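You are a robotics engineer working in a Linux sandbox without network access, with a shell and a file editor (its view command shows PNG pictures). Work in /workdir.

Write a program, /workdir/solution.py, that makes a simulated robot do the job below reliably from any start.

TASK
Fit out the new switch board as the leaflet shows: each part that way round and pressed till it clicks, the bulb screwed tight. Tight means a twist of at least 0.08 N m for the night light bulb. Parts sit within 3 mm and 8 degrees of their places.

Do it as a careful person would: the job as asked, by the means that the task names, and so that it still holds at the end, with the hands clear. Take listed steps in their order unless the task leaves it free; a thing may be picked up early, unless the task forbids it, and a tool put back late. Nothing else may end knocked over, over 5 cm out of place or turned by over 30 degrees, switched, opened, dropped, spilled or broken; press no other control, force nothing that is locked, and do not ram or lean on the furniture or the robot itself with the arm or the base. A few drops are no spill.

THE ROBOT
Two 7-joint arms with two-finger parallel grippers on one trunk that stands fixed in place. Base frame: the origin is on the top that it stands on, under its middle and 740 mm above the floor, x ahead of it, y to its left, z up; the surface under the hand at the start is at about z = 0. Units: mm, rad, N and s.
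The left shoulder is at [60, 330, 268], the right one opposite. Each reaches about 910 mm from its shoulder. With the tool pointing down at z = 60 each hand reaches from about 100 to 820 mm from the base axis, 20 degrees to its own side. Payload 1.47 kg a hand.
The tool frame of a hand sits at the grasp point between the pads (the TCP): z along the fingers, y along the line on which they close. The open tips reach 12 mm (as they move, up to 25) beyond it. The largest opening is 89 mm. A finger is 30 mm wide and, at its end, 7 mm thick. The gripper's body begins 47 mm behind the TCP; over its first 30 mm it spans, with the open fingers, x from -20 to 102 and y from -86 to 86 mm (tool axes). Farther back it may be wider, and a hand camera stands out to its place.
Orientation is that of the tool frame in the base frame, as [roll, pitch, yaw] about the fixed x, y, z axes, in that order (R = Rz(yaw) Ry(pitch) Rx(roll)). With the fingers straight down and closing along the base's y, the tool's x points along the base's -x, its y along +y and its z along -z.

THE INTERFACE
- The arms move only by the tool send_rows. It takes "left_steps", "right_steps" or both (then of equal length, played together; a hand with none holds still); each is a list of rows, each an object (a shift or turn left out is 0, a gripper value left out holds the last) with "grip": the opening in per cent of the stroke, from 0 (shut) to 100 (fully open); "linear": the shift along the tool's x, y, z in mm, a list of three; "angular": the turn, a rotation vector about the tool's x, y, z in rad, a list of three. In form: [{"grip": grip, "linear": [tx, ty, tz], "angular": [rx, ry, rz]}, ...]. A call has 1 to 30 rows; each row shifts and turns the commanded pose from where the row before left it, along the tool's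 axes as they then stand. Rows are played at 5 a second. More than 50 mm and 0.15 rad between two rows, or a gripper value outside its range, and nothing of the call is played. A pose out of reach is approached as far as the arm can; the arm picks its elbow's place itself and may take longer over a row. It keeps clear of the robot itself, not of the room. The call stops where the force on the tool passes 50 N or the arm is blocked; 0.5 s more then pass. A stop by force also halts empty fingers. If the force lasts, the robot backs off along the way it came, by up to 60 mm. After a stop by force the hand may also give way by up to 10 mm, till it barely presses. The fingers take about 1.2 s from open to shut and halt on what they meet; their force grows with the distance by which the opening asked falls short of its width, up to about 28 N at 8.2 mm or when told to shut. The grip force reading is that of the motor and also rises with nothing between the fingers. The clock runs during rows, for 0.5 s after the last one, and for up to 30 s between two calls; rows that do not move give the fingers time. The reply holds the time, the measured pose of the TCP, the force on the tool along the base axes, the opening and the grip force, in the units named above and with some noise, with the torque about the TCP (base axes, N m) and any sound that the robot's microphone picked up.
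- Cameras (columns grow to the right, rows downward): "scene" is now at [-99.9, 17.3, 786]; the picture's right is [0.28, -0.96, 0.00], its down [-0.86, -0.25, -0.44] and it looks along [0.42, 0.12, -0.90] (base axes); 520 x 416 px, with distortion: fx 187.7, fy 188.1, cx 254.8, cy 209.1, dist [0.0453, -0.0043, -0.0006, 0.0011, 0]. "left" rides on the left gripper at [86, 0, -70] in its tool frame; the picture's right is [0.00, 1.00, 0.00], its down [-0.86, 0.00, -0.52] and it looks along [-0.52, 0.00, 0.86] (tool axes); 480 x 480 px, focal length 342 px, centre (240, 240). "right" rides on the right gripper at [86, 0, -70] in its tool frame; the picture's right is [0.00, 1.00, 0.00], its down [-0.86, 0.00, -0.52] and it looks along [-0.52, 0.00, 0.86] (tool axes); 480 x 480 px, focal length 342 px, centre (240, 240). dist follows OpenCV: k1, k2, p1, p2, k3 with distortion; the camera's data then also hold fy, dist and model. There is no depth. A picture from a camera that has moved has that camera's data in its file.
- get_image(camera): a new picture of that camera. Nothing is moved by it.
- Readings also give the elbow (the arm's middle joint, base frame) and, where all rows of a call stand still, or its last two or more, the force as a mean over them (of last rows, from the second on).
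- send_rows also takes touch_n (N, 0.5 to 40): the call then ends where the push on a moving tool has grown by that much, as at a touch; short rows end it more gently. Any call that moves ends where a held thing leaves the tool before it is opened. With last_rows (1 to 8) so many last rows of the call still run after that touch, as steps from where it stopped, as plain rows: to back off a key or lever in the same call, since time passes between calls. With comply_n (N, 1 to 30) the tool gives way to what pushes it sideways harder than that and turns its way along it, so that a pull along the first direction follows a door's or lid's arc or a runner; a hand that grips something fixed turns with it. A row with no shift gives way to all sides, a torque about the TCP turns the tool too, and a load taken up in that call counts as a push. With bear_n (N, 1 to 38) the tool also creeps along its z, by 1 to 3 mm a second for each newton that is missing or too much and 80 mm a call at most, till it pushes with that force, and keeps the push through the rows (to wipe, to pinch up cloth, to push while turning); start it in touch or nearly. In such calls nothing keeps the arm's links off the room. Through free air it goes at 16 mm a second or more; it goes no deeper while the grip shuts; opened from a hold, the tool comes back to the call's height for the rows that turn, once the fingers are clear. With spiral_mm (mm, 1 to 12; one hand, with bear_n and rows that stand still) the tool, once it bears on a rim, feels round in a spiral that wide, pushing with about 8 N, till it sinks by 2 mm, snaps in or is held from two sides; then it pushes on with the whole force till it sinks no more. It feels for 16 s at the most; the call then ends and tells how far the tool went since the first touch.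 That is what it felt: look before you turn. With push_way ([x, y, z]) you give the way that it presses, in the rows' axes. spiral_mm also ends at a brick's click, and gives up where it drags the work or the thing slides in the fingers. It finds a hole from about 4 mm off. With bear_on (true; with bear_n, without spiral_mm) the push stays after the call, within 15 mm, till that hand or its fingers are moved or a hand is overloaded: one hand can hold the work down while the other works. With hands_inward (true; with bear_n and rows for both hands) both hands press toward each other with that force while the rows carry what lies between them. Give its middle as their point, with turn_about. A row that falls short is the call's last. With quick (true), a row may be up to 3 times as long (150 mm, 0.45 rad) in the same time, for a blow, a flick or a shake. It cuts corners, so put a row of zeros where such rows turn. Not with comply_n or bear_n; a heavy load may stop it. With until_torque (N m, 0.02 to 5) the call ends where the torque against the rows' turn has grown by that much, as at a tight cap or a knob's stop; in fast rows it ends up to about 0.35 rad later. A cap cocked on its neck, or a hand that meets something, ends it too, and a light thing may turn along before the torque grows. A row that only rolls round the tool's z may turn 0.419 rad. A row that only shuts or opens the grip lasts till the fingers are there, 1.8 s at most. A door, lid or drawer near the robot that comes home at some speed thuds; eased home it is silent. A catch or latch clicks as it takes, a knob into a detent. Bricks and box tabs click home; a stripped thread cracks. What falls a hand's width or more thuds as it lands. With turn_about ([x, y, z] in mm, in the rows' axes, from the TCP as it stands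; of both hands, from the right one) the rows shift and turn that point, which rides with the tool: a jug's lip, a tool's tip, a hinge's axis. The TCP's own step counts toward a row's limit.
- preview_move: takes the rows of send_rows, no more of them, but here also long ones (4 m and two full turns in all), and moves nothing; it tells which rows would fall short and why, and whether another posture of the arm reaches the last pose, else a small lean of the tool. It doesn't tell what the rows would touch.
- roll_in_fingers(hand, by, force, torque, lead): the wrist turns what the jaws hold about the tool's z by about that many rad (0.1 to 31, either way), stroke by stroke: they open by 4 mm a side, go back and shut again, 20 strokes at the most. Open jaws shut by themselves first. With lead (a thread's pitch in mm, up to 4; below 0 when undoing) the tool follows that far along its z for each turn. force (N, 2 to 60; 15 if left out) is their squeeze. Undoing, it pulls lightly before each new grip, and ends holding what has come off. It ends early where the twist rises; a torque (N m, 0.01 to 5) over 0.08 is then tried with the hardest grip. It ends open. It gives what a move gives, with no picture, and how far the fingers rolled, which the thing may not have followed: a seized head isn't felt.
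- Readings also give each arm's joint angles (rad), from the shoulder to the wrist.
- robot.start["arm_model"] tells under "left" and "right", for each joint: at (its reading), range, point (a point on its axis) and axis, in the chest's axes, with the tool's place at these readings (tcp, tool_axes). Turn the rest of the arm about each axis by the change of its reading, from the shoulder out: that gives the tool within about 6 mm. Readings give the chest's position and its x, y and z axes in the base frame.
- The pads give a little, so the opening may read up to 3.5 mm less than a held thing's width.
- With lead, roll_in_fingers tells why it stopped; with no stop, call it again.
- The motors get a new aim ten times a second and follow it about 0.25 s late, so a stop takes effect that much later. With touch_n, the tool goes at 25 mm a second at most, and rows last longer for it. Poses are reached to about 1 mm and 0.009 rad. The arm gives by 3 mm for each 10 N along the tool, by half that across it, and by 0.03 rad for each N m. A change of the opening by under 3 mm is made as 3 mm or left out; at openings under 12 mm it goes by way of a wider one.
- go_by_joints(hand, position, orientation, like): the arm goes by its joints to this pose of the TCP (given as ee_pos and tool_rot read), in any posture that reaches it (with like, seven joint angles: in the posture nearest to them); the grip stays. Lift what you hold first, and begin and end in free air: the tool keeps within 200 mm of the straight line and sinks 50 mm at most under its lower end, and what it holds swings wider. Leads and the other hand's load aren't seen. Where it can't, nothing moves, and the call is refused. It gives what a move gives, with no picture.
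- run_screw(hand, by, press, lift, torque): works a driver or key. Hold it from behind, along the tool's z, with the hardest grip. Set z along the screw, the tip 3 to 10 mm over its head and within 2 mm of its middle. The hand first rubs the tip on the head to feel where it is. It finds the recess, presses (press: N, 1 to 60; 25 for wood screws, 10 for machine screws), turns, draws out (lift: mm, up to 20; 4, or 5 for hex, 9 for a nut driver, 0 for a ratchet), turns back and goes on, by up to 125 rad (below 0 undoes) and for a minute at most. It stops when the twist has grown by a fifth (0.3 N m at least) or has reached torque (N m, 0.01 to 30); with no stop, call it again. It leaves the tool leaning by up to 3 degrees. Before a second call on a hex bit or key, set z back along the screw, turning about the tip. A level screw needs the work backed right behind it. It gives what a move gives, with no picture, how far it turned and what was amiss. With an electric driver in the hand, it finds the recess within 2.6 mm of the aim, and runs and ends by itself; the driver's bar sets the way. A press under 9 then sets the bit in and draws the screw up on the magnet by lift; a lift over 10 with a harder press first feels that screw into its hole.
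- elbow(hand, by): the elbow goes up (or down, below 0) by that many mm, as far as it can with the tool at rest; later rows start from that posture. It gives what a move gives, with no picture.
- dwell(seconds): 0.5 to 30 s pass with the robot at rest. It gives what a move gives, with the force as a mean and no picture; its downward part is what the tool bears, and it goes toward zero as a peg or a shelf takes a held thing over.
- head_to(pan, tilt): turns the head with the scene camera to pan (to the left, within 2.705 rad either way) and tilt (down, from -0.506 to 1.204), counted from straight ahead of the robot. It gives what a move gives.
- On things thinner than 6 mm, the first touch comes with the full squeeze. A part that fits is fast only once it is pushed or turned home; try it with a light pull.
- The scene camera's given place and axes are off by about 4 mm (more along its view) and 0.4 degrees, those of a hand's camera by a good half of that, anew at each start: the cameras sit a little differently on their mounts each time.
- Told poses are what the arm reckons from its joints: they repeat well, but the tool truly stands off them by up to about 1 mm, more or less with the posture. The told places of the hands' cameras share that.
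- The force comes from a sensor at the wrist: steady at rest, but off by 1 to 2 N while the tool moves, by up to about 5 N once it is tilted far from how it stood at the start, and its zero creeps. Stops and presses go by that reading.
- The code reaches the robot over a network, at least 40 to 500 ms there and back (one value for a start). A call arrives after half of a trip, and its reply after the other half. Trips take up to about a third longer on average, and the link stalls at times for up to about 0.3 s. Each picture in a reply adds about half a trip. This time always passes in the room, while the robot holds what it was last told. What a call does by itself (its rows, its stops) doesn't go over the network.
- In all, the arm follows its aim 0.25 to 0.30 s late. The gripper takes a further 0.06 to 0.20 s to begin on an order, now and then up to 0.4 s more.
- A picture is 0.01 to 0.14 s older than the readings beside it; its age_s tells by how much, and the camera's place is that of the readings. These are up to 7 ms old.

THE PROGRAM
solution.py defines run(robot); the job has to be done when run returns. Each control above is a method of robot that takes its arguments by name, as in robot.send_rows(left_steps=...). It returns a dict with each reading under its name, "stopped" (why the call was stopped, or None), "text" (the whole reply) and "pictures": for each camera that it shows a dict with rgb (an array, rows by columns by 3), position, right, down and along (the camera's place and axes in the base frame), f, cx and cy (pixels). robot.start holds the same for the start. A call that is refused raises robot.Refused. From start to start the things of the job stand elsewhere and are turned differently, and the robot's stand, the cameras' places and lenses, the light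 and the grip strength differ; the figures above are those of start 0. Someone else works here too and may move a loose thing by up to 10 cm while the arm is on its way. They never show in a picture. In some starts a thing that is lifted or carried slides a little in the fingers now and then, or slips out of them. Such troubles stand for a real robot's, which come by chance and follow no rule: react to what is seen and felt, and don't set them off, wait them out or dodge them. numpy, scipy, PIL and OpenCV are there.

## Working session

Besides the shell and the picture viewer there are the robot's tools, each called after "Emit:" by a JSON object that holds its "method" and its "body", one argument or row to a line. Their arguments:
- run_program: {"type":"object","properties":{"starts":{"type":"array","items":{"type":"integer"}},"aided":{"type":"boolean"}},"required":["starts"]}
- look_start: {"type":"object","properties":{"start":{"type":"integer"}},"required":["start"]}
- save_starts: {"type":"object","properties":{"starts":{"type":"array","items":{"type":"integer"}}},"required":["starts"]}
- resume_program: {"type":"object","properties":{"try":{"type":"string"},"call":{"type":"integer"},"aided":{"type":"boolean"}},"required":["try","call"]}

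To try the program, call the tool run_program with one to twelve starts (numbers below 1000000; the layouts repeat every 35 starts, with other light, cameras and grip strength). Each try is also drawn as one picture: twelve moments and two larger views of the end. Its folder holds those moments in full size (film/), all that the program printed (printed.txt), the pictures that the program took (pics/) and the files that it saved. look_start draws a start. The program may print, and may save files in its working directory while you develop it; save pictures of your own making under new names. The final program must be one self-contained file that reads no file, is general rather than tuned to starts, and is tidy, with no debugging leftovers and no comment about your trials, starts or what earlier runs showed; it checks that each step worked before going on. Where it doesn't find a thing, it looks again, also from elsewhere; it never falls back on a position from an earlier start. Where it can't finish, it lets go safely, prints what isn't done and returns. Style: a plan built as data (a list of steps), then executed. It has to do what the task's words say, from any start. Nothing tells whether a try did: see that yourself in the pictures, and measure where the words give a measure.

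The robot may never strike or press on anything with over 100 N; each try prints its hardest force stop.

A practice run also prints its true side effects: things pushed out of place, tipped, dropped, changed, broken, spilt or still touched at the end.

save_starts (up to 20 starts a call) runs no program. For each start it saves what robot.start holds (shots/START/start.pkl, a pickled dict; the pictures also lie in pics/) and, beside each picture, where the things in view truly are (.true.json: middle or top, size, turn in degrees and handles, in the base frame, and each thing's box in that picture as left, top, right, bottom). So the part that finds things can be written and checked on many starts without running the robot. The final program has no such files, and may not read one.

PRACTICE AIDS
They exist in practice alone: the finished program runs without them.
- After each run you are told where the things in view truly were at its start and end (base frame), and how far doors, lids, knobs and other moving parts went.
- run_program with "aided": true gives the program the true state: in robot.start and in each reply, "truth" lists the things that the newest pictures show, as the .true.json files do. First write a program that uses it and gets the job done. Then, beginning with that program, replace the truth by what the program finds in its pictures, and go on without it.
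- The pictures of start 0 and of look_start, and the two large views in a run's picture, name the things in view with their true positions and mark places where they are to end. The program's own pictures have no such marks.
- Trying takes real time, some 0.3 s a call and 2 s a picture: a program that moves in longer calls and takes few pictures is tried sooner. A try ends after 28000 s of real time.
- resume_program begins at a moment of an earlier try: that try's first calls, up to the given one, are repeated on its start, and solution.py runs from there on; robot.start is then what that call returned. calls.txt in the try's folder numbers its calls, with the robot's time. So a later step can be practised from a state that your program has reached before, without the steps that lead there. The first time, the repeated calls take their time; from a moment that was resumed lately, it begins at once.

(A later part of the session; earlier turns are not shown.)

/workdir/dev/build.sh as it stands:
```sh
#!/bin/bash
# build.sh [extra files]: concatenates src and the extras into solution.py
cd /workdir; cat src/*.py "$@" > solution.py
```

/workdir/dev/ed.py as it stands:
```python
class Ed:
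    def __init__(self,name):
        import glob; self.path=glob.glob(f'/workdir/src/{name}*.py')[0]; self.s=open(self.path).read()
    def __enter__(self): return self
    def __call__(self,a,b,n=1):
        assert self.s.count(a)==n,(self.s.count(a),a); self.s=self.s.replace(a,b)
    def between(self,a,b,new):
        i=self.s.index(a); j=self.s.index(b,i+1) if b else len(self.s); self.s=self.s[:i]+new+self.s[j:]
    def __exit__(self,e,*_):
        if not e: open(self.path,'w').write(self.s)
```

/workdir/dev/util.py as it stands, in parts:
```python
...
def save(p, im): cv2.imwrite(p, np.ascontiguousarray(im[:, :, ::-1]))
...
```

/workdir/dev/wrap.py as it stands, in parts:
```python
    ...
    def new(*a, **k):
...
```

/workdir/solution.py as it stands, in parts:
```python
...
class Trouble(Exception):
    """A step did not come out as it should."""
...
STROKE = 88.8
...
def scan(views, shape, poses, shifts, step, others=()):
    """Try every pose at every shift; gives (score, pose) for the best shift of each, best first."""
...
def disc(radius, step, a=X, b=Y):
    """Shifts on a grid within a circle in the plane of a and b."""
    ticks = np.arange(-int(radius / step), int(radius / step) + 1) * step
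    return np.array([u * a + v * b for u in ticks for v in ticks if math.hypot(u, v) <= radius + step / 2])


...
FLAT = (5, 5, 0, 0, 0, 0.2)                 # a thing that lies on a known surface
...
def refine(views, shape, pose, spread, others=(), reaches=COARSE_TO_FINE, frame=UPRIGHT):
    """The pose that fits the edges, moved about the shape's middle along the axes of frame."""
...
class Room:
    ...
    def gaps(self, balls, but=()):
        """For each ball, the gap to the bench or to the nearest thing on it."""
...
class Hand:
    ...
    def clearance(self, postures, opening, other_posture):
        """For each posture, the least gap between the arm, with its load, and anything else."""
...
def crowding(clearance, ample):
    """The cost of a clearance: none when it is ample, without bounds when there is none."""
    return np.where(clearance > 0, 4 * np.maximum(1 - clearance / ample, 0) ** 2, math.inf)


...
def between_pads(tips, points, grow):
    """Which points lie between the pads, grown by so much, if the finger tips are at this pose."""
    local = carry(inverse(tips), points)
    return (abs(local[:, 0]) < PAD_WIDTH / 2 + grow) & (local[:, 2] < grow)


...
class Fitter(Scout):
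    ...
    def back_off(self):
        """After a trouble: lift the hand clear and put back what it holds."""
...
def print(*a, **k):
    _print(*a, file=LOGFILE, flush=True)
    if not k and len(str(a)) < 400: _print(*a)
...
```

```bash
cd /workdir && cat src/h_seeing.py; ls dev runs | tr '\n' ' ' | cut -c1-1500; df -h /workdir | tail -1
```

```text
# ---------------------------------------------------------------------------- recognising things

@dataclass
class Guess:
    score: float
    thing: Thing


def weigh(views, kind, pose, others):
    """The guess that a thing of this kind is at this pose, with the evidence of the views."""
    thing = Thing(kind, pose)
    ratings = [rate(view, kind.shape, pose, others) for view in views]
    zooms = np.array([view.zoom(thing.middle) * rating.shown for view, rating in zip(views, ratings)])
    thing.zoom, thing.match = zooms.max(), zooms @ [rating.match for rating in ratings] / (zooms.sum() + 1e-6)
    return Guess(sum(rating.score for rating in ratings), thing)


def home_in(views, shape, pose, step, others=()):
    """From the best pose of a scan in steps of so many mm, the pose that fits best."""
    middle = carry(pose, shape.middle)
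    near = [about(middle, Z * k * step / shape.radius) @ pose for k in np.linspace(-1.2, 1.2, 7)]
    return refine(views, shape, scan(views, shape, near, disc(1.3 * step, step / 4), step / 4, others)[0][1], FLAT, others)


def best_first(guesses):
    return sorted(guesses, key=lambda guess: -guess.score)


def find_board(views, room):
    """The best guess at the board, which is sought round the largest beige patches."""
    places = []
    for view in views:
        ground = view.ground_map(BOARD_TOP)
        labels, count = ndimage.label(grown(grown(view.colour("beige") > 0.3, 2), -2) & (room.inset(ground) > 0))
        for label in 1 + np.argsort(-np.bincount(labels.ravel(), minlength=count + 1)[1:])[:3]:
            place = ground[labels == label].mean(0)
            if (labels == label).sum() > 2000 * view.zoom(place) ** 2:
                places += [place] * all(math.dist(place, other) > 50 for other in places)
    poses = [lying(BOARD, UPRIGHT, place, yaw) for place in places for yaw in np.radians(np.arange(0, 360, 10))]
    guesses = []
    for _, pose in scan(views, BOARD.shape, poses, disc(90, 12), 12)[:4]:
        for way_round in (UPRIGHT, turn(Z * np.pi)):
            guesses.append(weigh(views, BOARD, home_in(views, BOARD.shape, pose @ way_round, 12), ()))
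    return best_first(guesses)[0].thing if guesses else None


def find_leaflet(views, room):
    """The best guess at the leaflet, which stands behind the board."""
    poses = [room.board.pose @ shift(0, 260) @ turn(Z * yaw) for yaw in np.radians(np.arange(-32, 33, 4))]
    shifts = np.array([room.board.pose[:3, :2] @ (x, y) for x in range(-420, 421, 12) for y in range(-108, 109, 12)])
    guesses = [weigh(views, LEAFLET, home_in(views, LEAFLET.shape, pose, 12, room.things), room.things)
               for _, pose in scan(views, LEAFLET.shape, poses, shifts, 12, room.things)[:4]]
    return best_first(guesses)[0].thing


def strange_pixels(view, room):
    """The pixels that show something not yet known on the bench, the board or the block."""
    board, blocks = [room.board], room.loose([BLOCK])
    tinted = (abs(view.redness) > 0.13) | (abs(view.yellowness) > 0.16)
    on_bench = tinted | (view.contrast > 1.7 * view.faint) | (view.shade > 0.3) | (view.shade < -0.8)
    on_bench &= (room.inset(view.ground_map(0)) > 0) & ~view.cover(board + blocks, 3)
    beige = (view.yellowness > 0.1) & (view.redness < view.yellowness)
    fittings = view.cover(board, 3, ["white", "black"]) | (view.cover(board, 3, ["spot"]) & (view.shade < 0) & ~tinted)
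    on_board = view.cover(board, -1) & ~beige & ~fittings
    on_block = view.cover(blocks, -2) & (view.colour("brown") < -0.5)
    out_of_place = [(view.colour(name) > 0) & ~view.cover(room.things, 3, [name]) for name in ("black", "red", "brown")]
    on_parts = view.cover(room.seated(), 4) & grown(grown(np.any(out_of_place, 0), 3), -3)
    strange = (on_bench | on_board | on_block | on_parts) & view.free
    known = view.cover(room.others(*board, *blocks), 4) & ~on_parts
    known |= view.cover(view.screens, 4) | view.cover(room.loose([LEAFLET]), 9)
    return ndimage.binary_fill_holes(grown(grown(strange & ~known, 2), -2)) & ~known


def floors_at(view, pixel, room):
    """The heights at which a thing that shows at this pixel may rest."""
    raised = BOARD.floors + BLOCK.floors
    return [0] + [height for height in raised if height in room.floors(view.ground(pixel, height + 15))]


def recognise(views, pixel, room, kinds, rests):
    """Guesses, the best first, at which of the kinds shows at a pixel of the last view, lying as rests(kind) allows."""
    view, others, rough = views[-1], room.things, []
    for kind in kinds:
        shape = kind.shape
        near = view.index(pixel + disc(max(10, shape.radius / 4), 2)[:, :2] * view.zoom(view.ground(pixel, 15)))
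        if view.colours[[shape.colour[0], SIDE_OF[shape.colour[0]]]][:, near].max(0).mean() < -0.7:
            continue
        step = max(3.0, shape.radius / 13)
        shifts = np.vstack([disc(0.75 * shape.radius, step) + view.ground(pixel, floor) - view.ground(pixel, 0)
                            for floor in floors_at(view, pixel, room)])
        for rest in rests(kind):
            place = view.ground(pixel, carry(lying(kind, rest, (0, 0), 0), shape.middle)[2])
            repeats = 1 if abs(rest[2, 2]) < 0.99 else kind.repeats or 100
            poses = [lying(kind, rest, place, yaw)
                     for yaw in np.arange(0, 2 * np.pi / repeats, min(0.21, 2 * step / shape.radius))]
            found = distinct(scan(views, shape, poses, shifts, step, others))
            rough += [(score, kind, pose, step) for score, pose in found[:4]]
    guesses = []
    for _, kind, pose, step in sorted(rough, key=lambda entry: -entry[0])[:12]:
        pose = home_in(views, kind.shape, pose, step, others)
        guesses.append(weigh(views, kind, pose, others))
        if len(views) > 1:
            guesses.append(weigh(views, kind, refine(views, kind.shape, pose, TUMBLED, others), others))
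            guesses[-1].score -= 0.12 * abs(guesses[-1].score)
    return best_first(guess for guess in guesses if room.has_room_for(guess.thing))


def distinct(ranked):
    """Those of the ranked (score, pose) that are turned well away from every better one."""
    kept = []
    for score, pose in ranked:
        if all(gap(pose, other)[1] > 0.5 for _, other in kept):
            kept.append((score, pose))
    return kept


def alike(a, b):
    """Whether two things are of a kind and turned much the same way."""
    if a.kind is not b.kind or a.kind is BULB or a.kind is KNOB and a.pose[2, 2] < 0.9:
        return a.kind is b.kind and a.pose[:3, 2] @ b.pose[:3, 2] > 0.9
    return any(gap(a.pose, pose)[1] < 0.4 for pose in twins(b.kind, b.pose))


def twins(kind, pose):
    """The poses at which a thing looks as it does at the given one."""
    count = kind.repeats or 12
    return [pose @ turn(Z * 2 * np.pi * k / count) for k in range(count)]


def refit(view, thing, room, reach, spread=FLAT):
    """The thing as this view shows it, sought within so many mm of where it was."""
    shape, others = thing.kind.shape, room.others(thing)
    step = max(reach / 6, 1.0)
    pose = scan([view], shape, [thing.pose], disc(reach, step), step, others)[0][1]
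    pose = refine([view], shape, pose, spread, others)
    return pose, rate(view, shape, pose, others)


def is_gone(view, thing, room):
    """Whether the view shows nothing where a thing, which the room no longer lists, was well seen before."""
    bare = strange_pixels(view, room)[view.cover([thing])].mean() < 0.1
    return bare and thing.zoom > 0.5 and refit(view, thing, room, 6)[1].match < 0.3


def review(view, room, but=()):
    """Check the known things against a view: place them better, or forget those that are gone or were a guess."""
    if not room.seated():
        pose, rating = refit(view, room.board, room, 2, (2, 2, 0, 0, 0, 0.005))
        if rating.shown > 0.3 and rating.edges > 0.6:
            room.set_board(pose)
    for thing in room.loose((*PARTS, BLOCK)):
        if thing not in but and view.shows(carry(thing.pose, thing.kind.shape.corners)).any():
            pose, rating = refit(view, thing, room, 4)
            zoom = view.zoom(thing.middle) * rating.shown
            if rating.shown > 0.4 and zoom > 0.5 and rating.match < 0.25 or thing.zoom < min(zoom, 0.5):
                room.forget(thing)
            elif zoom > thing.zoom:
                thing.pose, thing.zoom, thing.match = pose, zoom, rating.match
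                if not room.credible(thing):
                    room.forget(thing)


def notice(view, room):
    """Seek the missing things among what the view shows and is not yet known."""
    first_survey = room.unknown > 0
    zoom = view.focal[0] / np.linalg.norm(view.ground_map(15) - view.eye, axis=-1)
    untried = zoom > 0.5
    for _ in range(20):
        if not room.missing():
            break
        depth = cv2.distanceTransform(strange_pixels(view, room).astype(np.uint8), cv2.DIST_L2, 3) * untried / zoom
        row, column = np.unravel_index(depth.argmax(), depth.shape)
        if depth[row, column] < 7:
            break
        untried &= np.hypot(*(np.indices(depth.shape).T - (row, column)).T) > 18 * zoom[row, column]
        kinds, rests = ((*PARTS, BLOCK), usual_rests) if first_survey else (room.missing(), all_rests)
        for guess in recognise([view], np.array([column, row]), room, kinds, rests)[:1]:
            if room.credible(guess.thing) and guess.thing.zoom > 0.25 * view.zoom(guess.thing.middle):
                room.things.append(guess.thing)


def identify(views, thing, room):
    """Guesses, the best first, at what the close views show where a thing seemed to be."""
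    pixel, shape = views[-1].pixels(thing.middle), thing.kind.shape
    guesses = [weigh(views, thing.kind, refine(views, shape, thing.pose, FLAT, room.things), room.things)]
    searches = [([thing.kind], all_rests), ([thing.kind] * (len(views) > 1), leaning_rests),
                ([kind for kind in room.missing(room.loose()) if kind not in (thing.kind, BLOCK)], all_rests)]
    for kinds, rests in searches:
        guesses = best_first(guesses + recognise(views, pixel, room, kinds, rests))
        if guesses[0].thing.match > 0.6:
            break
    return guesses


dev: ba.py base0.py bl.pkl boards.pkl build.sh drop.py e1.py e_tmp.py ed.py exp1.py exp2.py exp3.py exp4.py exp5.py expbase.py kin0.py lg.sh lib.py mont.py o1.txt o2.txt only.py rp.py short.sh sm.py src_023 t1.py t10.py t11.py t12.py t13.py t14.py t15.py t16.py t17.py t18.py t19.py t2.py t20.py t21.py t22.py t23.py t24.py t25.py t26.py t27.py t28.py t29.py t3.py t30.py t31.py t32.py t33.py t34.py t35.py t36.py t37.py t38.py t39.py t4.py t40.py t5.py t6.py t7.py t8.py t9.py util.py wrap.py  runs: 002_start1 004_start0 005_start0 006_start24 007_start0 008_start0 009_start0 010_start0 011_start0 012_start0 013_start0 013_start1 013_start3 013_start5 014_start0 014_start1 014_start4 014_start5 016_start10 016_start100 016_start28 016_start33 016_start58 016_start9 017_start10 017_start13 017_start17 017_start28 017_start31 017_start5 018_start11 018_start12 018_start14 018_start15 018_start16 018_start17 018_start18 018_start2 018_start26 018_start6 018_start7 018_start8 019_start19 019_start20 019_start21 019_start22 019_start24 019_start25 019_start27 019_start29 019_start32 019_start34 019_start7 019_start8 020_start27 021_start12 021_start19 021_start29 021_start3 022_start12 022_start19 022_start27 022_start3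 023_start1050 023_start1051 023_start1052 023_start1053 023_start1054 023_start1055 023_start1056 023_start1057 023_start1058 023_start1059 023_start1077 023_start1080 
/dev/vda        252G  3.7G   78G   5% /
```

```bash
cd /workdir && sed -n 36,46p src/g_grips.py; echo ...; sed -n 104,116p src/g_grips.py
```

```text
            continue
        face = centre + along(-beside * breadth / 2, beside * breadth / 2, 2)[0][:, None]
        face = (face + along(-up * height / 2, up * height / 2, 1.5)[0]).reshape(-1, 3)
        wider = kind.shape.edge[abs((kind.shape.edge - centre) @ across) > span / 2 + 1]
        for tips in tip_poses(axes(across, -up, centre), breadth, 15 if kind.is_round or across[2] else 7.5):
            covered = between_pads(tips, face, -1)
            share = covered.mean() * max(1, breadth * height / 700)
            if share > (0.55 + 0.4 * abs(across[2]) if kind.is_round else 0.14) and not between_pads(tips, wider, 2).any():
                off_centre = abs((face[covered].mean(0) - centre) @ beside)
                cost = 3 * (1 - min(share, 0.8)) + 0.05 * off_centre + 0.02 * abs((tips[:3, 3] - centre) @ tips[:3, 0])
                yield tips @ shift(z=-tip_reach(span)), span, cost + 3 * abs(across[2]) + 4 * (body is kind.stub)
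...
    hand: Hand
    grip: np.ndarray
    width: float
    source: End
    target: End


def plan_move(room, hands, thing, source, goals):
    """The best way, if any, to carry a thing from a pose to one of the goals in one grip; the first hand is preferred."""
    grips, options, best = grips_of(thing.kind), [], None
    at_source, openings = grip_costs(room, thing, source)
    at_source += grips.costs
    among = at_source < min(np.sort(at_source)[min(4000 // len(goals), len(at_source) - 1)], 100)
```

```bash
cd /workdir/dev && cat > e_tmp.py <<'EOF'
from ed import Ed
with Ed('g_') as e:
    e('''            if share > (0.55 + 0.4 * abs(across[2]) if kind.is_round else 0.14) and not between_pads(tips, wider, 2).any():
''', '''            least = 0.55 + 0.4 * abs(across[2]) if kind.is_round else 0.14
            if share > least and not between_pads(tips, wider, 2).any():
''')
    e('"""The best way, if any, to carry a thing from a pose to one of the goals in one grip; the first hand is preferred."""',
      '"""The best way, if any, to carry a thing from a pose to one of the goals in one grip, rather by the first hand."""')
with Ed('f_') as e:
    e('''            cost = crowding(self.clearance(postures, STROKE, self.other.posture), 40) + 50 * (swing < min(gaps[now], 20))
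''', '''            cost = crowding(self.clearance(postures, STROKE, self.other.posture), 40)
            cost += 50 * (swing < min(gaps[now], 20))
''')
with Ed('h_') as e:
    e('''    return refine(views, shape, scan(views, shape, near, disc(1.3 * step, step / 4), step / 4, others)[0][1], FLAT, others)
''', '''    _, pose = scan(views, shape, near, disc(1.3 * step, step / 4), step / 4, others)[0]
    return refine(views, shape, pose, FLAT, others)
''')
with Ed('j_') as e:
    e('''            raise Trouble(f"the {kind.name} did not click home")
''', '''            raise Trouble(f"the {kind.name} did not click home")
        if self.link.clicks == clicks:
            print(f"The {kind.name} is pressed right home, but no click was heard.")
''')
with Ed('k_') as e:
    e('''ATTEMPTS = 7
''', '''ATTEMPTS = 7
SETBACKS = (Trouble, ArithmeticError, LookupError, ValueError)      # a picture may show too little to reckon with
''')
    e('''            return True
        except Trouble as trouble:''', '''            return True
        except SETBACKS as trouble:''')
    e('''            fitter.back_off()
        except Trouble as trouble:''', '''            fitter.back_off()
        except SETBACKS as trouble:''')
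EOF
python3 e_tmp.py; cd ..; awk 'length>120{print FILENAME":"FNR": "length}' src/*.py; dev/build.sh; python3 -c "
import solution; print(len(solution.PLAN))"; grep -n "truth\|open(\|pickle\|say(" solution.py; wc -l solution.py
```

```text
13
2410 solution.py
```

Emit:
{"method": "run_program", "body": {
  "starts": [2111,2112,2113,2114,2115,2116,2117,2118,2119,2120,2121,2122]
}}

```text
start 2111: the program ran to its end; ended at 699 s after 305 calls; force stops 0; side effects: none; picture: runs/024_start2111/film.png
truly, at the start (base frame, mm): small circuit breaker middle [550.0, 194.0, 17.0], turned -127.0 degrees; fuse carrier middle [586.0, 507.0, 10.0], turned 55.0 degrees; fuse carrier middle [418.0, 419.0, 10.0], turned 89.0 degrees; switch module middle [504.0, 430.0, 12.0], turned 61.0 degrees; switch module middle [674.0, 290.0, 12.0], turned -137.0 degrees; socket module middle [109.0, 245.0, 15.0], turned -54.0 degrees; fan speed module middle [79.0, -69.0, 21.0], turned -117.0 degrees; face frame middle [224.0, 9.0, 8.0], turned 10.0 degrees; fan speed knob middle [172.0, 131.0, 9.0], turned -178.0 degrees; night light bulb middle [444.0, 172.0, 12.0], turned -177.0 degrees; switch board leaflet middle [562.0, -33.0, 133.0], turned -138.0 degrees; parts block middle [587.0, 361.0, 12.0], turned -135.0 degrees
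truly, at the end (base frame, mm): small circuit breaker middle [426.0, 264.0, 34.0], turned -135.0 degrees; fuse carrier middle [388.0, 225.0, 42.0], turned 45.0 degrees; fuse carrier middle [355.0, 191.0, 41.0], turned -135.0 degrees; switch module middle [368.0, 318.0, 27.0], turned -135.0 degrees; switch module middle [338.0, 288.0, 28.0], turned -135.0 degrees; socket module middle [299.0, 250.0, 25.0], turned 45.0 degrees; fan speed module middle [252.0, 203.0, 31.0], turned -135.0 degrees; face frame middle [308.0, 258.0, 30.0], turned -135.0 degrees; fan speed knob middle [252.0, 203.0, 49.0], turned -136.0 degrees; night light bulb middle [309.0, 146.0, 54.0], turned -92.0 degrees; parts block middle [587.0, 361.0, 12.0], turned -135.0 degrees; switch board leaflet middle [562.0, -33.0, 133.0], turned -138.0 degrees
fit the fan speed module: the fan speed module is not where it was
The switch board is fitted out.

start 2112: the program ran to its end; ended at 682 s after 306 calls; force stops 0; side effects: none; picture: runs/024_start2112/film.png
truly, at the start (base frame, mm): small circuit breaker middle [315.0, 308.0, 17.0], turned -25.0 degrees; fuse carrier middle [669.0, 438.0, 10.0], turned 133.0 degrees; fuse carrier middle [456.0, 61.0, 10.0], turned 36.0 degrees; switch module middle [461.0, 455.0, 12.0], turned -162.0 degrees; switch module middle [276.0, 382.0, 12.0], turned -44.0 degrees; socket module middle [187.0, 54.0, 15.0], turned 88.0 degrees; fan speed module middle [158.0, 222.0, 21.0], turned -125.0 degrees; face frame middle [95.0, -118.0, 8.0], turned -156.0 degrees; fan speed knob middle [401.0, 6.0, 9.0], turned 38.0 degrees; night light bulb middle [587.0, 260.0, 12.0], turned -21.0 degrees; switch board leaflet middle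 [587.0, -57.0, 133.0], turned -141.0 degrees; parts block middle [662.0, 322.0, 12.0], turned -134.0 degrees
truly, at the end (base frame, mm): small circuit breaker middle [462.0, 228.0, 34.0], turned -135.0 degrees; fuse carrier middle [390.0, 156.0, 41.0], turned -135.0 degrees; fuse carrier middle [423.0, 189.0, 41.0], turned 45.0 degrees; switch module middle [373.0, 253.0, 27.0], turned -135.0 degrees; switch module middle [403.0, 283.0, 27.0], turned -135.0 degrees; socket module middle [334.0, 214.0, 26.0], turned 45.0 degrees; fan speed module middle [288.0, 168.0, 31.0], turned -135.0 degrees; face frame middle [343.0, 223.0, 30.0], turned -135.0 degrees; fan speed knob middle [288.0, 168.0, 49.0], turned -133.0 degrees; night light bulb middle [344.0, 111.0, 54.0], turned -178.0 degrees; switch board leaflet middle [587.0, -57.0, 133.0], turned -141.0 degrees; parts block middle [662.0, 322.0, 12.0], turned -134.0 degrees
The switch board is fitted out.

start 2113: the program ran to its end; ended at 649 s after 280 calls; force stops 0; side effects: none; picture: runs/024_start2113/film.png
truly, at the start (base frame, mm): small circuit breaker middle [286.0, 429.0, 17.0], turned -67.0 degrees; fuse carrier middle [574.0, 508.0, 10.0], turned -106.0 degrees; fuse carrier middle [311.0, 189.0, 27.0], turned 123.0 degrees; switch module middle [310.0, 314.0, 12.0], turned 64.0 degrees; switch module middle [562.0, 398.0, 12.0], turned 3.0 degrees; socket module middle [252.0, -23.0, 15.0], turned -38.0 degrees; fan speed module middle [424.0, 48.0, 21.0], turned -137.0 degrees; face frame middle [171.0, 185.0, 8.0], turned 43.0 degrees; fan speed knob middle [232.0, 63.0, 9.0], turned -8.0 degrees; night light bulb middle [476.0, 337.0, 12.0], turned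 71.0 degrees; parts block middle [622.0, 325.0, 12.0], turned -135.0 degrees; switch board leaflet middle [675.0, 78.0, 133.0], turned -134.0 degrees
truly, at the end (base frame, mm): small circuit breaker middle [462.0, 228.0, 34.0], turned -135.0 degrees; fuse carrier middle [390.0, 156.0, 41.0], turned -135.0 degrees; fuse carrier middle [423.0, 189.0, 41.0], turned -135.0 degrees; switch module middle [403.0, 283.0, 28.0], turned -135.0 degrees; switch module middle [373.0, 253.0, 27.0], turned -135.0 degrees; socket module middle [334.0, 214.0, 25.0], turned 45.0 degrees; fan speed module middle [288.0, 168.0, 31.0], turned -135.0 degrees; face frame middle [343.0, 223.0, 30.0], turned -135.0 degrees; fan speed knob middle [288.0, 168.0, 49.0], turned -135.0 degrees; night light bulb middle [344.0, 111.0, 54.0], turned -99.0 degrees; switch board leaflet middle [675.0, 78.0, 133.0], turned -134.0 degrees; parts block middle [622.0, 325.0, 12.0], turned -135.0 degrees
The switch board is fitted out.

start 2114: the program ran to its end; ended at 620 s after 330 calls; force stops 0; side effects: none; picture: runs/024_start2114/film.png
truly, at the start (base frame, mm): small circuit breaker middle [509.0, 565.0, 17.0], turned -132.0 degrees; fuse carrier middle [547.0, 214.0, 10.0], turned -96.0 degrees; fuse carrier middle [436.0, 50.0, 10.0], turned -87.0 degrees; switch module middle [215.0, 352.0, 12.0], turned 166.0 degrees; switch module middle [704.0, 256.0, 12.0], turned 157.0 degrees; socket module middle [162.0, 72.0, 15.0], turned -137.0 degrees; fan speed module middle [129.0, 147.0, 21.0], turned -8.0 degrees; face frame middle [149.0, -117.0, 8.0], turned 37.0 degrees; fan speed knob middle [346.0, -15.0, 9.0], turned -46.0 degrees; night light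 bulb middle [611.0, 496.0, 12.0], turned 36.0 degrees; switch board leaflet middle [552.0, -95.0, 133.0], turned -128.0 degrees
truly, at the end (base frame, mm): small circuit breaker middle [462.0, 228.0, 34.0], turned -135.0 degrees; fuse carrier middle [390.0, 156.0, 41.0], turned -135.0 degrees; fuse carrier middle [423.0, 189.0, 41.0], turned -135.0 degrees; switch module middle [373.0, 253.0, 28.0], turned -135.0 degrees; switch module middle [403.0, 283.0, 27.0], turned -135.0 degrees; socket module middle [334.0, 214.0, 25.0], turned 45.0 degrees; fan speed module middle [288.0, 168.0, 31.0], turned -135.0 degrees; face frame middle [343.0, 223.0, 30.0], turned -135.0 degrees; fan speed knob middle [288.0, 168.0, 49.0], turned -133.0 degrees; night light bulb middle [344.0, 111.0, 54.0], turned -89.0 degrees; switch board leaflet middle [552.0, -95.0, 133.0], turned -128.0 degrees; parts block middle [622.0, 325.0, 12.0], turned -135.0 degrees
The switch board is fitted out.

start 2115: the program ran to its end; ended at 728 s after 339 calls; force stops 0; side effects: none; picture: runs/024_start2115/film.png
truly, at the start (base frame, mm): small circuit breaker middle [444.0, 535.0, 17.0], turned 156.0 degrees; fuse carrier middle [541.0, 493.0, 10.0], turned 26.0 degrees; fuse carrier middle [575.0, 187.0, 10.0], turned -118.0 degrees; switch module middle [587.0, 577.0, 12.0], turned -70.0 degrees; switch module middle [247.0, 262.0, 12.0], turned -164.0 degrees; socket module middle [268.0, 11.0, 15.0], turned 165.0 degrees; fan speed module middle [145.0, 156.0, 21.0], turned -163.0 degrees; face frame middle [296.0, -205.0, 8.0], turned -103.0 degrees; fan speed knob middle [151.0, -165.0, 9.0], turned 153.0 degrees; night light bulb middle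 [512.0, 153.0, 12.0], turned -117.0 degrees; switch board leaflet middle [643.0, 23.0, 133.0], turned -137.0 degrees; parts block middle [622.0, 325.0, 12.0], turned -135.0 degrees
truly, at the end (base frame, mm): small circuit breaker middle [462.0, 228.0, 34.0], turned -135.0 degrees; fuse carrier middle [390.0, 156.0, 41.0], turned -135.0 degrees; fuse carrier middle [423.0, 189.0, 41.0], turned 45.0 degrees; switch module middle [373.0, 253.0, 27.0], turned -135.0 degrees; switch module middle [403.0, 283.0, 27.0], turned -135.0 degrees; socket module middle [334.0, 214.0, 25.0], turned -135.0 degrees; fan speed module middle [288.0, 168.0, 31.0], turned -135.0 degrees; face frame middle [343.0, 223.0, 30.0], turned -135.0 degrees; fan speed knob middle [288.0, 168.0, 49.0], turned -135.0 degrees; night light bulb middle [344.0, 111.0, 54.0], turned -90.0 degrees; switch board leaflet middle [643.0, 23.0, 133.0], turned -137.0 degrees; parts block middle [622.0, 325.0, 12.0], turned -135.0 degrees
fit the circuit breaker: the left arm was stopped: stopped (left hand): the held thing left the tool; the commanded pose is now the measured one
backing off: the circuit breaker has slipped out of the fingers
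fit the left fuse carrier: the fingers did not close squarely on the fuse carrier
The switch board is fitted out.

start 2116: the program ran to its end; ended at 703 s after 342 calls; force stops 0; side effects: none; picture: runs/024_start2116/film.png
truly, at the start (base frame, mm): small circuit breaker middle [205.0, 343.0, 17.0], turned 78.0 degrees; fuse carrier middle [610.0, 445.0, 10.0], turned 100.0 degrees; fuse carrier middle [506.0, 506.0, 10.0], turned 114.0 degrees; switch module middle [462.0, 350.0, 12.0], turned -136.0 degrees; switch module middle [375.0, 490.0, 12.0], turned 33.0 degrees; socket module middle [372.0, 52.0, 15.0], turned -110.0 degrees; fan speed module middle [171.0, 267.0, 21.0], turned -128.0 degrees; face frame middle [193.0, -142.0, 8.0], turned 77.0 degrees; fan speed knob middle [109.0, 187.0, 9.0], turned 142.0 degrees; night light bulb middle [352.0, 412.0, 12.0], turned -150.0 degrees; switch board leaflet middle [575.0, -6.0, 133.0], turned -134.0 degrees; parts block middle [552.0, 325.0, 12.0], turned -135.0 degrees
truly, at the end (base frame, mm): small circuit breaker middle [391.0, 228.0, 34.0], turned -135.0 degrees; fuse carrier middle [352.0, 189.0, 41.0], turned 45.0 degrees; fuse carrier middle [319.0, 156.0, 41.0], turned -135.0 degrees; switch module middle [303.0, 253.0, 27.0], turned -135.0 degrees; switch module middle [332.0, 283.0, 27.0], turned -135.0 degrees; socket module middle [264.0, 214.0, 25.0], turned -135.0 degrees; fan speed module middle [217.0, 168.0, 31.0], turned -135.0 degrees; face frame middle [272.0, 223.0, 30.0], turned -135.0 degrees; fan speed knob middle [217.0, 168.0, 49.0], turned -134.0 degrees; night light bulb middle [274.0, 111.0, 54.0], turned 7.0 degrees; parts block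 middle [552.0, 325.0, 12.0], turned -135.0 degrees; switch board leaflet middle [575.0, -6.0, 133.0], turned -134.0 degrees
fit the socket module: the fingers did not close squarely on the socket module
The switch board is fitted out.

start 2117: the program ran to its end; ended at 790 s after 406 calls; force stops 0; side effects: none; picture: runs/024_start2117/film.png
truly, at the start (base frame, mm): small circuit breaker middle [70.0, -103.0, 17.0], turned -93.0 degrees; fuse carrier middle [105.0, 170.0, 10.0], turned -13.0 degrees; fuse carrier middle [258.0, -35.0, 10.0], turned -45.0 degrees; switch module middle [416.0, -101.0, 12.0], turned 74.0 degrees; switch module middle [307.0, 73.0, 12.0], turned -109.0 degrees; socket module middle [279.0, -372.0, 15.0], turned -34.0 degrees; fan speed module middle [252.0, -477.0, 21.0], turned -46.0 degrees; face frame middle [491.0, -497.0, 8.0], turned 102.0 degrees; fan speed knob middle [318.0, -433.0, 9.0], turned -81.0 degrees; night light bulb middle [324.0, -48.0, 12.0], turned 92.0 degrees; switch board leaflet middle [609.0, -58.0, 133.0], turned -51.0 degrees; parts block middle [183.0, 40.0, 12.0], turned -43.0 degrees
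truly, at the end (base frame, mm): small circuit breaker middle [267.0, -104.0, 34.0], turned -45.0 degrees; fuse carrier middle [306.0, -142.0, 41.0], turned 135.0 degrees; fuse carrier middle [339.0, -176.0, 41.0], turned -45.0 degrees; switch module middle [212.0, -163.0, 28.0], turned -45.0 degrees; switch module middle [242.0, -192.0, 27.0], turned -45.0 degrees; socket module middle [281.0, -231.0, 25.0], turned -45.0 degrees; fan speed module middle [327.0, -278.0, 31.0], turned -45.0 degrees; face frame middle [272.0, -223.0, 30.0], turned -45.0 degrees; fan speed knob middle [327.0, -278.0, 49.0], turned -42.0 degrees; night light bulb middle [384.0, -221.0, 54.0], turned -50.0 degrees; parts block middle [183.0, 40.0, 12.0], turned -43.0 degrees; switch board leaflet middle [609.0, -58.0, 133.0], turned -51.0 degrees
fit the circuit breaker: the circuit breaker is not where it was
fit the face frame: the right arm was stopped: stopped (right hand): the held thing left the tool; the commanded pose is now the measured one
backing off: the face frame has slipped out of the fingers
The switch board is fitted out.

start 2118: the program ran to its end; ended at 670 s after 331 calls; force stops 0; side effects: none; picture: runs/024_start2118/film.png
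truly, at the start (base frame, mm): small circuit breaker middle [507.0, 452.0, 17.0], turned 71.0 degrees; fuse carrier middle [491.0, 117.0, 10.0], turned 15.0 degrees; fuse carrier middle [553.0, 179.0, 10.0], turned 95.0 degrees; switch module middle [779.0, 241.0, 12.0], turned 164.0 degrees; switch module middle [746.0, 376.0, 12.0], turned -159.0 degrees; socket module middle [161.0, 30.0, 15.0], turned 80.0 degrees; fan speed module middle [237.0, 220.0, 21.0], turned -55.0 degrees; face frame middle [220.0, -76.0, 8.0], turned -159.0 degrees; fan speed knob middle [158.0, 188.0, 9.0], turned 64.0 degrees; night light bulb middle [572.0, 383.0, 12.0], turned 158.0 degrees; switch board leaflet middle [585.0, -34.0, 133.0], turned -138.0 degrees; parts block middle [596.0, 289.0, 12.0], turned -140.0 degrees
truly, at the end (base frame, mm): small circuit breaker middle [462.0, 228.0, 34.0], turned -135.0 degrees; fuse carrier middle [423.0, 189.0, 41.0], turned 45.0 degrees; fuse carrier middle [390.0, 156.0, 41.0], turned 45.0 degrees; switch module middle [373.0, 253.0, 28.0], turned -135.0 degrees; switch module middle [403.0, 283.0, 27.0], turned -135.0 degrees; socket module middle [334.0, 214.0, 25.0], turned 45.0 degrees; fan speed module middle [288.0, 168.0, 31.0], turned -135.0 degrees; face frame middle [343.0, 223.0, 30.0], turned -135.0 degrees; fan speed knob middle [288.0, 168.0, 49.0], turned -136.0 degrees; night light bulb middle [344.0, 111.0, 54.0], turned 12.0 degrees; switch board leaflet middle [585.0, -34.0, 133.0], turned -138.0 degrees; parts block middle [596.0, 289.0, 12.0], turned -140.0 degrees
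fit the left fuse carrier: the left arm was stopped: stopped (left hand): the held thing left the tool; the commanded pose is now the measured one
backing off: the fuse carrier has slipped out of the fingers
The switch board is fitted out.

start 2119: the program ran to its end; ended at 868 s after 402 calls; force stops 0; side effects: none; picture: runs/024_start2119/film.png
truly, at the start (base frame, mm): small circuit breaker middle [532.0, 445.0, 17.0], turned -8.0 degrees; fuse carrier middle [439.0, 216.0, 10.0], turned -170.0 degrees; fuse carrier middle [632.0, 207.0, 10.0], turned 42.0 degrees; switch module middle [712.0, 227.0, 12.0], turned 15.0 degrees; switch module middle [548.0, 103.0, 12.0], turned 136.0 degrees; socket module middle [410.0, 59.0, 15.0], turned -157.0 degrees; fan speed module middle [72.0, 142.0, 21.0], turned -139.0 degrees; face frame middle [210.0, -183.0, 8.0], turned -144.0 degrees; fan speed knob middle [-4.0, -152.0, 9.0], turned 45.0 degrees; night light bulb middle [445.0, 409.0, 12.0], turned 30.0 degrees; switch board leaflet middle [548.0, -113.0, 133.0], turned -138.0 degrees; parts block middle [552.0, 255.0, 12.0], turned -135.0 degrees
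truly, at the end (base frame, mm): small circuit breaker middle [391.0, 158.0, 34.0], turned -135.0 degrees; fuse carrier middle [353.0, 119.0, 41.0], turned 45.0 degrees; fuse carrier middle [319.0, 85.0, 41.0], turned -135.0 degrees; switch module middle [303.0, 182.0, 27.0], turned -135.0 degrees; switch module middle [332.0, 212.0, 27.0], turned -135.0 degrees; socket module middle [264.0, 144.0, 25.0], turned -135.0 degrees; fan speed module middle [217.0, 97.0, 31.0], turned -135.0 degrees; face frame middle [272.0, 152.0, 30.0], turned -135.0 degrees; fan speed knob middle [217.0, 97.0, 49.0], turned -133.0 degrees; night light bulb middle [274.0, 40.0, 54.0], turned -26.0 degrees; parts block middle [552.0, 255.0, 12.0], turned -135.0 degrees; switch board leaflet middle [548.0, -113.0, 133.0], turned -138.0 degrees
fit the circuit breaker: the left arm was stopped: stopped (left hand): the held thing left the tool; the commanded pose is now the measured one
backing off: the circuit breaker has slipped out of the fingers
fit the circuit breaker: the left arm was stopped: stopped (left hand): the held thing left the tool; the commanded pose is now the measured one
backing off: the circuit breaker has slipped out of the fingers
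fit the face frame: the face frame is not where it was
The switch board is fitted out.

start 2120: the program ran to its end; ended at 765 s after 372 calls; force stops 0; side effects: none; picture: runs/024_start2120/film.png
truly, at the start (base frame, mm): small circuit breaker middle [526.0, 462.0, 17.0], turned -110.0 degrees; fuse carrier middle [364.0, 24.0, 10.0], turned -131.0 degrees; fuse carrier middle [568.0, 372.0, 10.0], turned -32.0 degrees; switch module middle [504.0, 124.0, 12.0], turned 11.0 degrees; switch module middle [391.0, 324.0, 12.0], turned 135.0 degrees; socket module middle [148.0, 160.0, 15.0], turned -54.0 degrees; fan speed module middle [157.0, -25.0, 21.0], turned -28.0 degrees; face frame middle [229.0, -181.0, 8.0], turned -42.0 degrees; fan speed knob middle [200.0, -252.0, 9.0], turned -70.0 degrees; night light bulb middle [534.0, 330.0, 12.0], turned 156.0 degrees; switch board leaflet middle [551.0, -66.0, 133.0], turned -134.0 degrees; parts block middle [552.0, 255.0, 12.0], turned -135.0 degrees
truly, at the end (base frame, mm): small circuit breaker middle [391.0, 158.0, 34.0], turned -135.0 degrees; fuse carrier middle [319.0, 85.0, 41.0], turned -135.0 degrees; fuse carrier middle [353.0, 118.0, 41.0], turned 45.0 degrees; switch module middle [303.0, 182.0, 27.0], turned -135.0 degrees; switch module middle [332.0, 212.0, 27.0], turned -135.0 degrees; socket module middle [264.0, 144.0, 26.0], turned 45.0 degrees; fan speed module middle [217.0, 97.0, 31.0], turned -135.0 degrees; face frame middle [272.0, 152.0, 30.0], turned -135.0 degrees; fan speed knob middle [217.0, 97.0, 49.0], turned -134.0 degrees; night light bulb middle [274.0, 40.0, 54.0], turned 31.0 degrees; switch board leaflet middle [551.0, -66.0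, 133.0], turned -134.0 degrees; parts block middle [552.0, 255.0, 12.0], turned -135.0 degrees
fit the fan speed module: the left arm was stopped: stopped (left hand): the held thing left the tool; the commanded pose is now the measured one
backing off: the fan speed module has slipped out of the fingers
The switch board is fitted out.

start 2121: the program ran to its end; ended at 708 s after 370 calls; force stops 0; side effects: none; picture: runs/024_start2121/film.png
truly, at the start (base frame, mm): small circuit breaker middle [408.0, 467.0, 17.0], turned 17.0 degrees; fuse carrier middle [692.0, 283.0, 10.0], turned 139.0 degrees; fuse carrier middle [505.0, 70.0, 10.0], turned -48.0 degrees; switch module middle [636.0, 476.0, 12.0], turned -124.0 degrees; switch module middle [246.0, 359.0, 12.0], turned -144.0 degrees; socket module middle [176.0, 232.0, 15.0], turned -42.0 degrees; fan speed module middle [410.0, 38.0, 21.0], turned 43.0 degrees; face frame middle [289.0, -158.0, 8.0], turned -20.0 degrees; fan speed knob middle [171.0, 86.0, 9.0], turned 22.0 degrees; night light bulb middle [499.0, 181.0, 12.0], turned -28.0 degrees; switch board leaflet middle [636.0, 1.0, 133.0], turned -137.0 degrees; parts block middle [622.0, 325.0, 12.0], turned -135.0 degrees
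truly, at the end (base frame, mm): small circuit breaker middle [462.0, 228.0, 34.0], turned -135.0 degrees; fuse carrier middle [390.0, 156.0, 41.0], turned -135.0 degrees; fuse carrier middle [423.0, 189.0, 41.0], turned 45.0 degrees; switch module middle [403.0, 283.0, 27.0], turned -135.0 degrees; switch module middle [373.0, 253.0, 27.0], turned -135.0 degrees; socket module middle [334.0, 214.0, 25.0], turned -135.0 degrees; fan speed module middle [288.0, 168.0, 31.0], turned -135.0 degrees; face frame middle [343.0, 223.0, 30.0], turned -135.0 degrees; fan speed knob middle [288.0, 168.0, 49.0], turned -135.0 degrees; night light bulb middle [344.0, 111.0, 54.0], turned -119.0 degrees; switch board leaflet middle [636.0, 1.0, 133.0], turned -137.0 degrees; parts block middle [622.0, 325.0, 12.0], turned -135.0 degrees
fit the circuit breaker: the circuit breaker is not where it was
The switch board is fitted out.

start 2122: the program ran to its end; ended at 727 s after 340 calls; force stops 0; side effects: none; picture: runs/024_start2122/film.png
truly, at the start (base frame, mm): small circuit breaker middle [643.0, 519.0, 17.0], turned 163.0 degrees; fuse carrier middle [542.0, 240.0, 10.0], turned -126.0 degrees; fuse carrier middle [475.0, 211.0, 10.0], turned -22.0 degrees; switch module middle [402.0, 90.0, 12.0], turned 130.0 degrees; switch module middle [348.0, 410.0, 12.0], turned 58.0 degrees; socket module middle [262.0, 389.0, 15.0], turned 172.0 degrees; fan speed module middle [6.0, 98.0, 21.0], turned -153.0 degrees; face frame middle [162.0, -50.0, 8.0], turned 80.0 degrees; fan speed knob middle [110.0, 143.0, 9.0], turned -85.0 degrees; night light bulb middle [635.0, 295.0, 12.0], turned 161.0 degrees; switch board leaflet middle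 [581.0, 34.0, 133.0], turned -137.0 degrees; parts block middle [572.0, 352.0, 12.0], turned -134.0 degrees
truly, at the end (base frame, mm): small circuit breaker middle [426.0, 264.0, 34.0], turned -135.0 degrees; fuse carrier middle [355.0, 191.0, 41.0], turned -135.0 degrees; fuse carrier middle [388.0, 224.0, 41.0], turned -135.0 degrees; switch module middle [368.0, 318.0, 27.0], turned -135.0 degrees; switch module middle [338.0, 288.0, 27.0], turned -135.0 degrees; socket module middle [299.0, 250.0, 25.0], turned -135.0 degrees; fan speed module middle [252.0, 203.0, 31.0], turned -135.0 degrees; face frame middle [308.0, 258.0, 30.0], turned -135.0 degrees; fan speed knob middle [252.0, 203.0, 49.0], turned -134.0 degrees; night light bulb middle [309.0, 146.0, 54.0], turned -9.0 degrees; switch board leaflet middle [581.0, 34.0, 133.0], turned -137.0 degrees; parts block middle [572.0, 352.0, 12.0], turned -134.0 degrees
The switch board is fitted out.
```

View /workdir/runs/024_start2112/film.png

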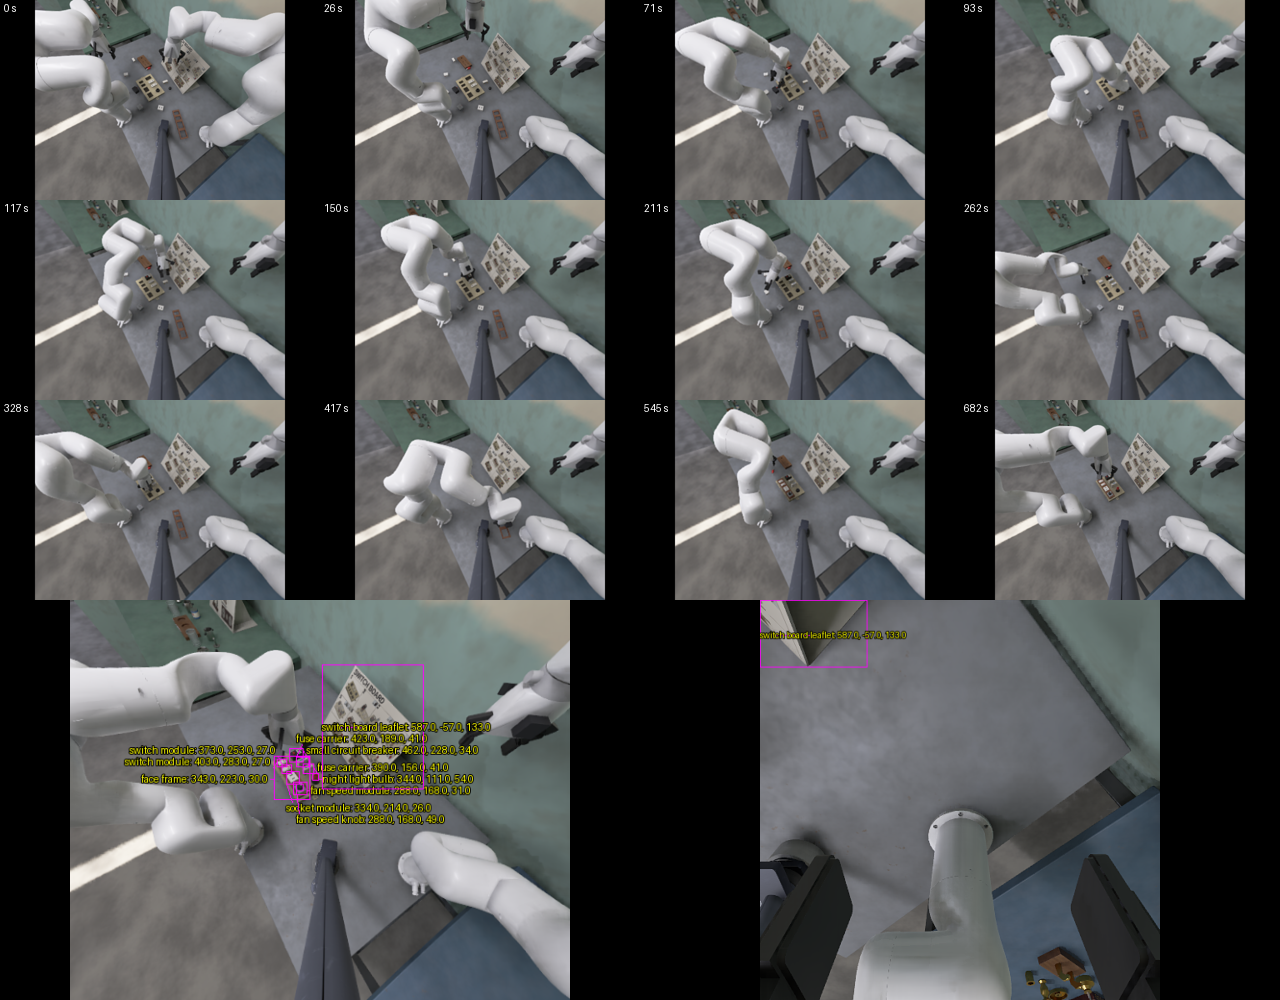

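```bash
cd /workdir && ls runs/024_start2112 runs/024_start2112/film && ls runs/024_start2112/pics | tail -4 && tail -8 runs/024_start2112/calls.txt | cut -c1-400; grep -n "SOCKET\|FUSE" src/b_shapes.py
```

```text
runs/024_start2112:
calls.txt
film
film.png
pics
printed.txt
solution.py

runs/024_start2112/film:
00_0s.png
01_26s.png
02_71s.png
03_93s.png
04_117s.png
05_150s.png
06_211s.png
07_262s.png
08_328s.png
09_417s.png
10_545s.png
11_682s.png
348_left.json
348_left.png
350_left.json
350_left.png
297 637.8 s roll_in_fingers
298 674.5 s roll_in_fingers
299 676.1 s send_rows
300 677.5 s send_rows
301 679.4 s send_rows
302 679.7 s get_image
303 681.6 s go_by_joints
304 681.9 s get_image
215:FUSE = Kind("fuse carrier", Shape(
227:SOCKET = Kind("socket module", Shape([("white", slab(46, 40, 0, 30, foot=2, top=1.5))], socket_marks()),
249:PARTS = (BREAKER, FUSE, SWITCH, SOCKET, FAN, FRAME, KNOB, BULB)
```

```bash
cd /workdir && cat > dev/ends.py <<'EOF'
import sys, glob, json, re, numpy as np, cv2
from PIL import Image, ImageDraw
ds = sorted(glob.glob('/workdir/runs/%03d_start*' % int(sys.argv[1])))
out = Image.new('RGB', (4 * 400, 3 * 400))
for k, d in enumerate(ds):
    p = sorted(glob.glob(d + '/pics/*.png'), key=lambda s: int(s.split('/')[-1].split('_')[0]))[-1]
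    im = Image.open(p).convert('RGB').crop((100, 65, 380, 345)).resize((400, 400), Image.LANCZOS)
    ImageDraw.Draw(im).text((4, 4), d.split('start')[-1], fill=(255, 255, 0))
    out.paste(im, (k % 4 * 400, k // 4 * 400))
out.save('/workdir/v/a.png')
EOF
python3 dev/ends.py 24; sed -n 185,232p src/b_shapes.py
```

```text
BOARD_TOP = 22.0
POCKET_FLOOR = 10.0
BACK_ROW, FRONT_ROW = 37.5, -42.5
MODULE_WIDTHS = {-85: 24, -43: 24, 12: 46, 78: 46}

BOARD = Kind("board", Shape(
    [("beige", slab(250, 165, 0, BOARD_TOP)),
     ("black", lathe([(19, 22), (19, 24)], 78, BACK_ROW)),
     ("black", lathe([(14, 24), (14, 40)], 78, BACK_ROW))]
    + [("white", slab(24, 54, BOARD_TOP, 36, x, BACK_ROW)) for x in (-33, 14)]
    + [("beige", slab(22, 24, 0, 3, x)) for x in (-136, 136)],
    [("spot", oblong(34.8, 56.8, BOARD_TOP, -88, BACK_ROW)), ("any", ring(6.3, 40, 78, BACK_ROW, 12))]
    + [("spot", oblong(width + 0.8, 40.8, BOARD_TOP, x, FRONT_ROW)) for x, width in MODULE_WIDTHS.items()]
    + [("spot", oblong(6.4, 6.4, 36, x, BACK_ROW + y)) for x in (-33, 14) for y in (-14, 14)],
    pitch=6.0), floors=(POCKET_FLOOR, BOARD_TOP, 36, 42))
LEAFLET = Kind("leaflet", Shape(
    [("any", np.vstack([on_leaflet(oblong(420, 300, 0, 0, 150)), oblong(420, 192, 0)]))],
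    [("any", on_leaflet(oblong(400, 87, 0, 0, 137.5))), ("any", on_leaflet(oblong(200, 174, 0, 0, 181))),
     ("beige", on_leaflet(oblong(103, 39, 0, 101, 59))), ("brown", on_leaflet(oblong(95, 24, 0, 101, 28))),
     ("beige", on_leaflet(carry(shift(-99, 49) @ turn(-Z * 0.27), oblong(96, 52, 0)))),
     ("beige", on_leaflet(carry(shift(-151, 224) @ turn(-Z * 0.27), oblong(78, 42, 0))))],
    pitch=15.0))
BLOCK = Kind("parts block", Shape([("brown", slab(170, 80, 0, 24))], pitch=6.0), repeats=2, floors=(12, 24))
BREAKER = Kind("circuit breaker", Shape(
    [("black", slab(34, 56, 0, 38, foot=2, top=1.5)), ("red", slab(11, 8, 38, 47, 0, -12))],
    [("white", oblong(27, 18, 38, 0, 14))]),
    rests=(ON_SIDE,), odd_rests=(UPRIGHT, ON_OTHER_SIDE, ON_END, ON_OTHER_END, turn(X * 2.86)),
    body=(34, 56, 0, 38), press=((0, 3, 38), Y, 0))
FUSE = Kind("fuse carrier", Shape(
    [("white", slab(20, 47.7, 0, 22, top=2))]
    + [("brass", lathe([(1.4, -12), (2.5, -10.5), (2.5, 0)], 0, y, 12)) for y in (-14, 14)],
    [("blue", oblong(6, 29.3, 22))]),
    rests=(ON_SIDE, UPRIGHT), odd_rests=(ON_END, UPSIDE_DOWN, turn(-Y * 2.16)), repeats=2,
    body=(20, 48, 0, 22), count=2, press=((0, 0, 22), X, 0))
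SWITCH = Kind("switch module", Shape(
    [("white", slab(24, 40, 0, 30, foot=2, top=1.5)),
     ("white", np.vstack([oblong(16, 29.6, 30), on_rocker(oblong(16, 29.6, 0))]))],
    [("red", on_rocker(oblong(10, 5, 0, 0, 10.5)))]),
    rests=(ON_SIDE,), odd_rests=(UPRIGHT, ON_OTHER_SIDE, ON_END, ON_OTHER_END, UPSIDE_DOWN),
    body=(24, 40, 0, 30), count=2, press=((0, -7, 32.4), Y, 0))
SOCKET = Kind("socket module", Shape([("white", slab(46, 40, 0, 30, foot=2, top=1.5))], socket_marks()),
              odd_rests=(ON_SIDE, ON_END, UPSIDE_DOWN), repeats=2,
              body=(46, 40, 0, 30), press=((0, 0, 30), Y, 0))
FAN = Kind("fan speed module", Shape(
    [("grey", slab(46, 40, 0, 30, foot=2, top=1.5)),
     ("any", lathe([(3, 30), (3, 40), (2.2, 41)], corners=12))],
```

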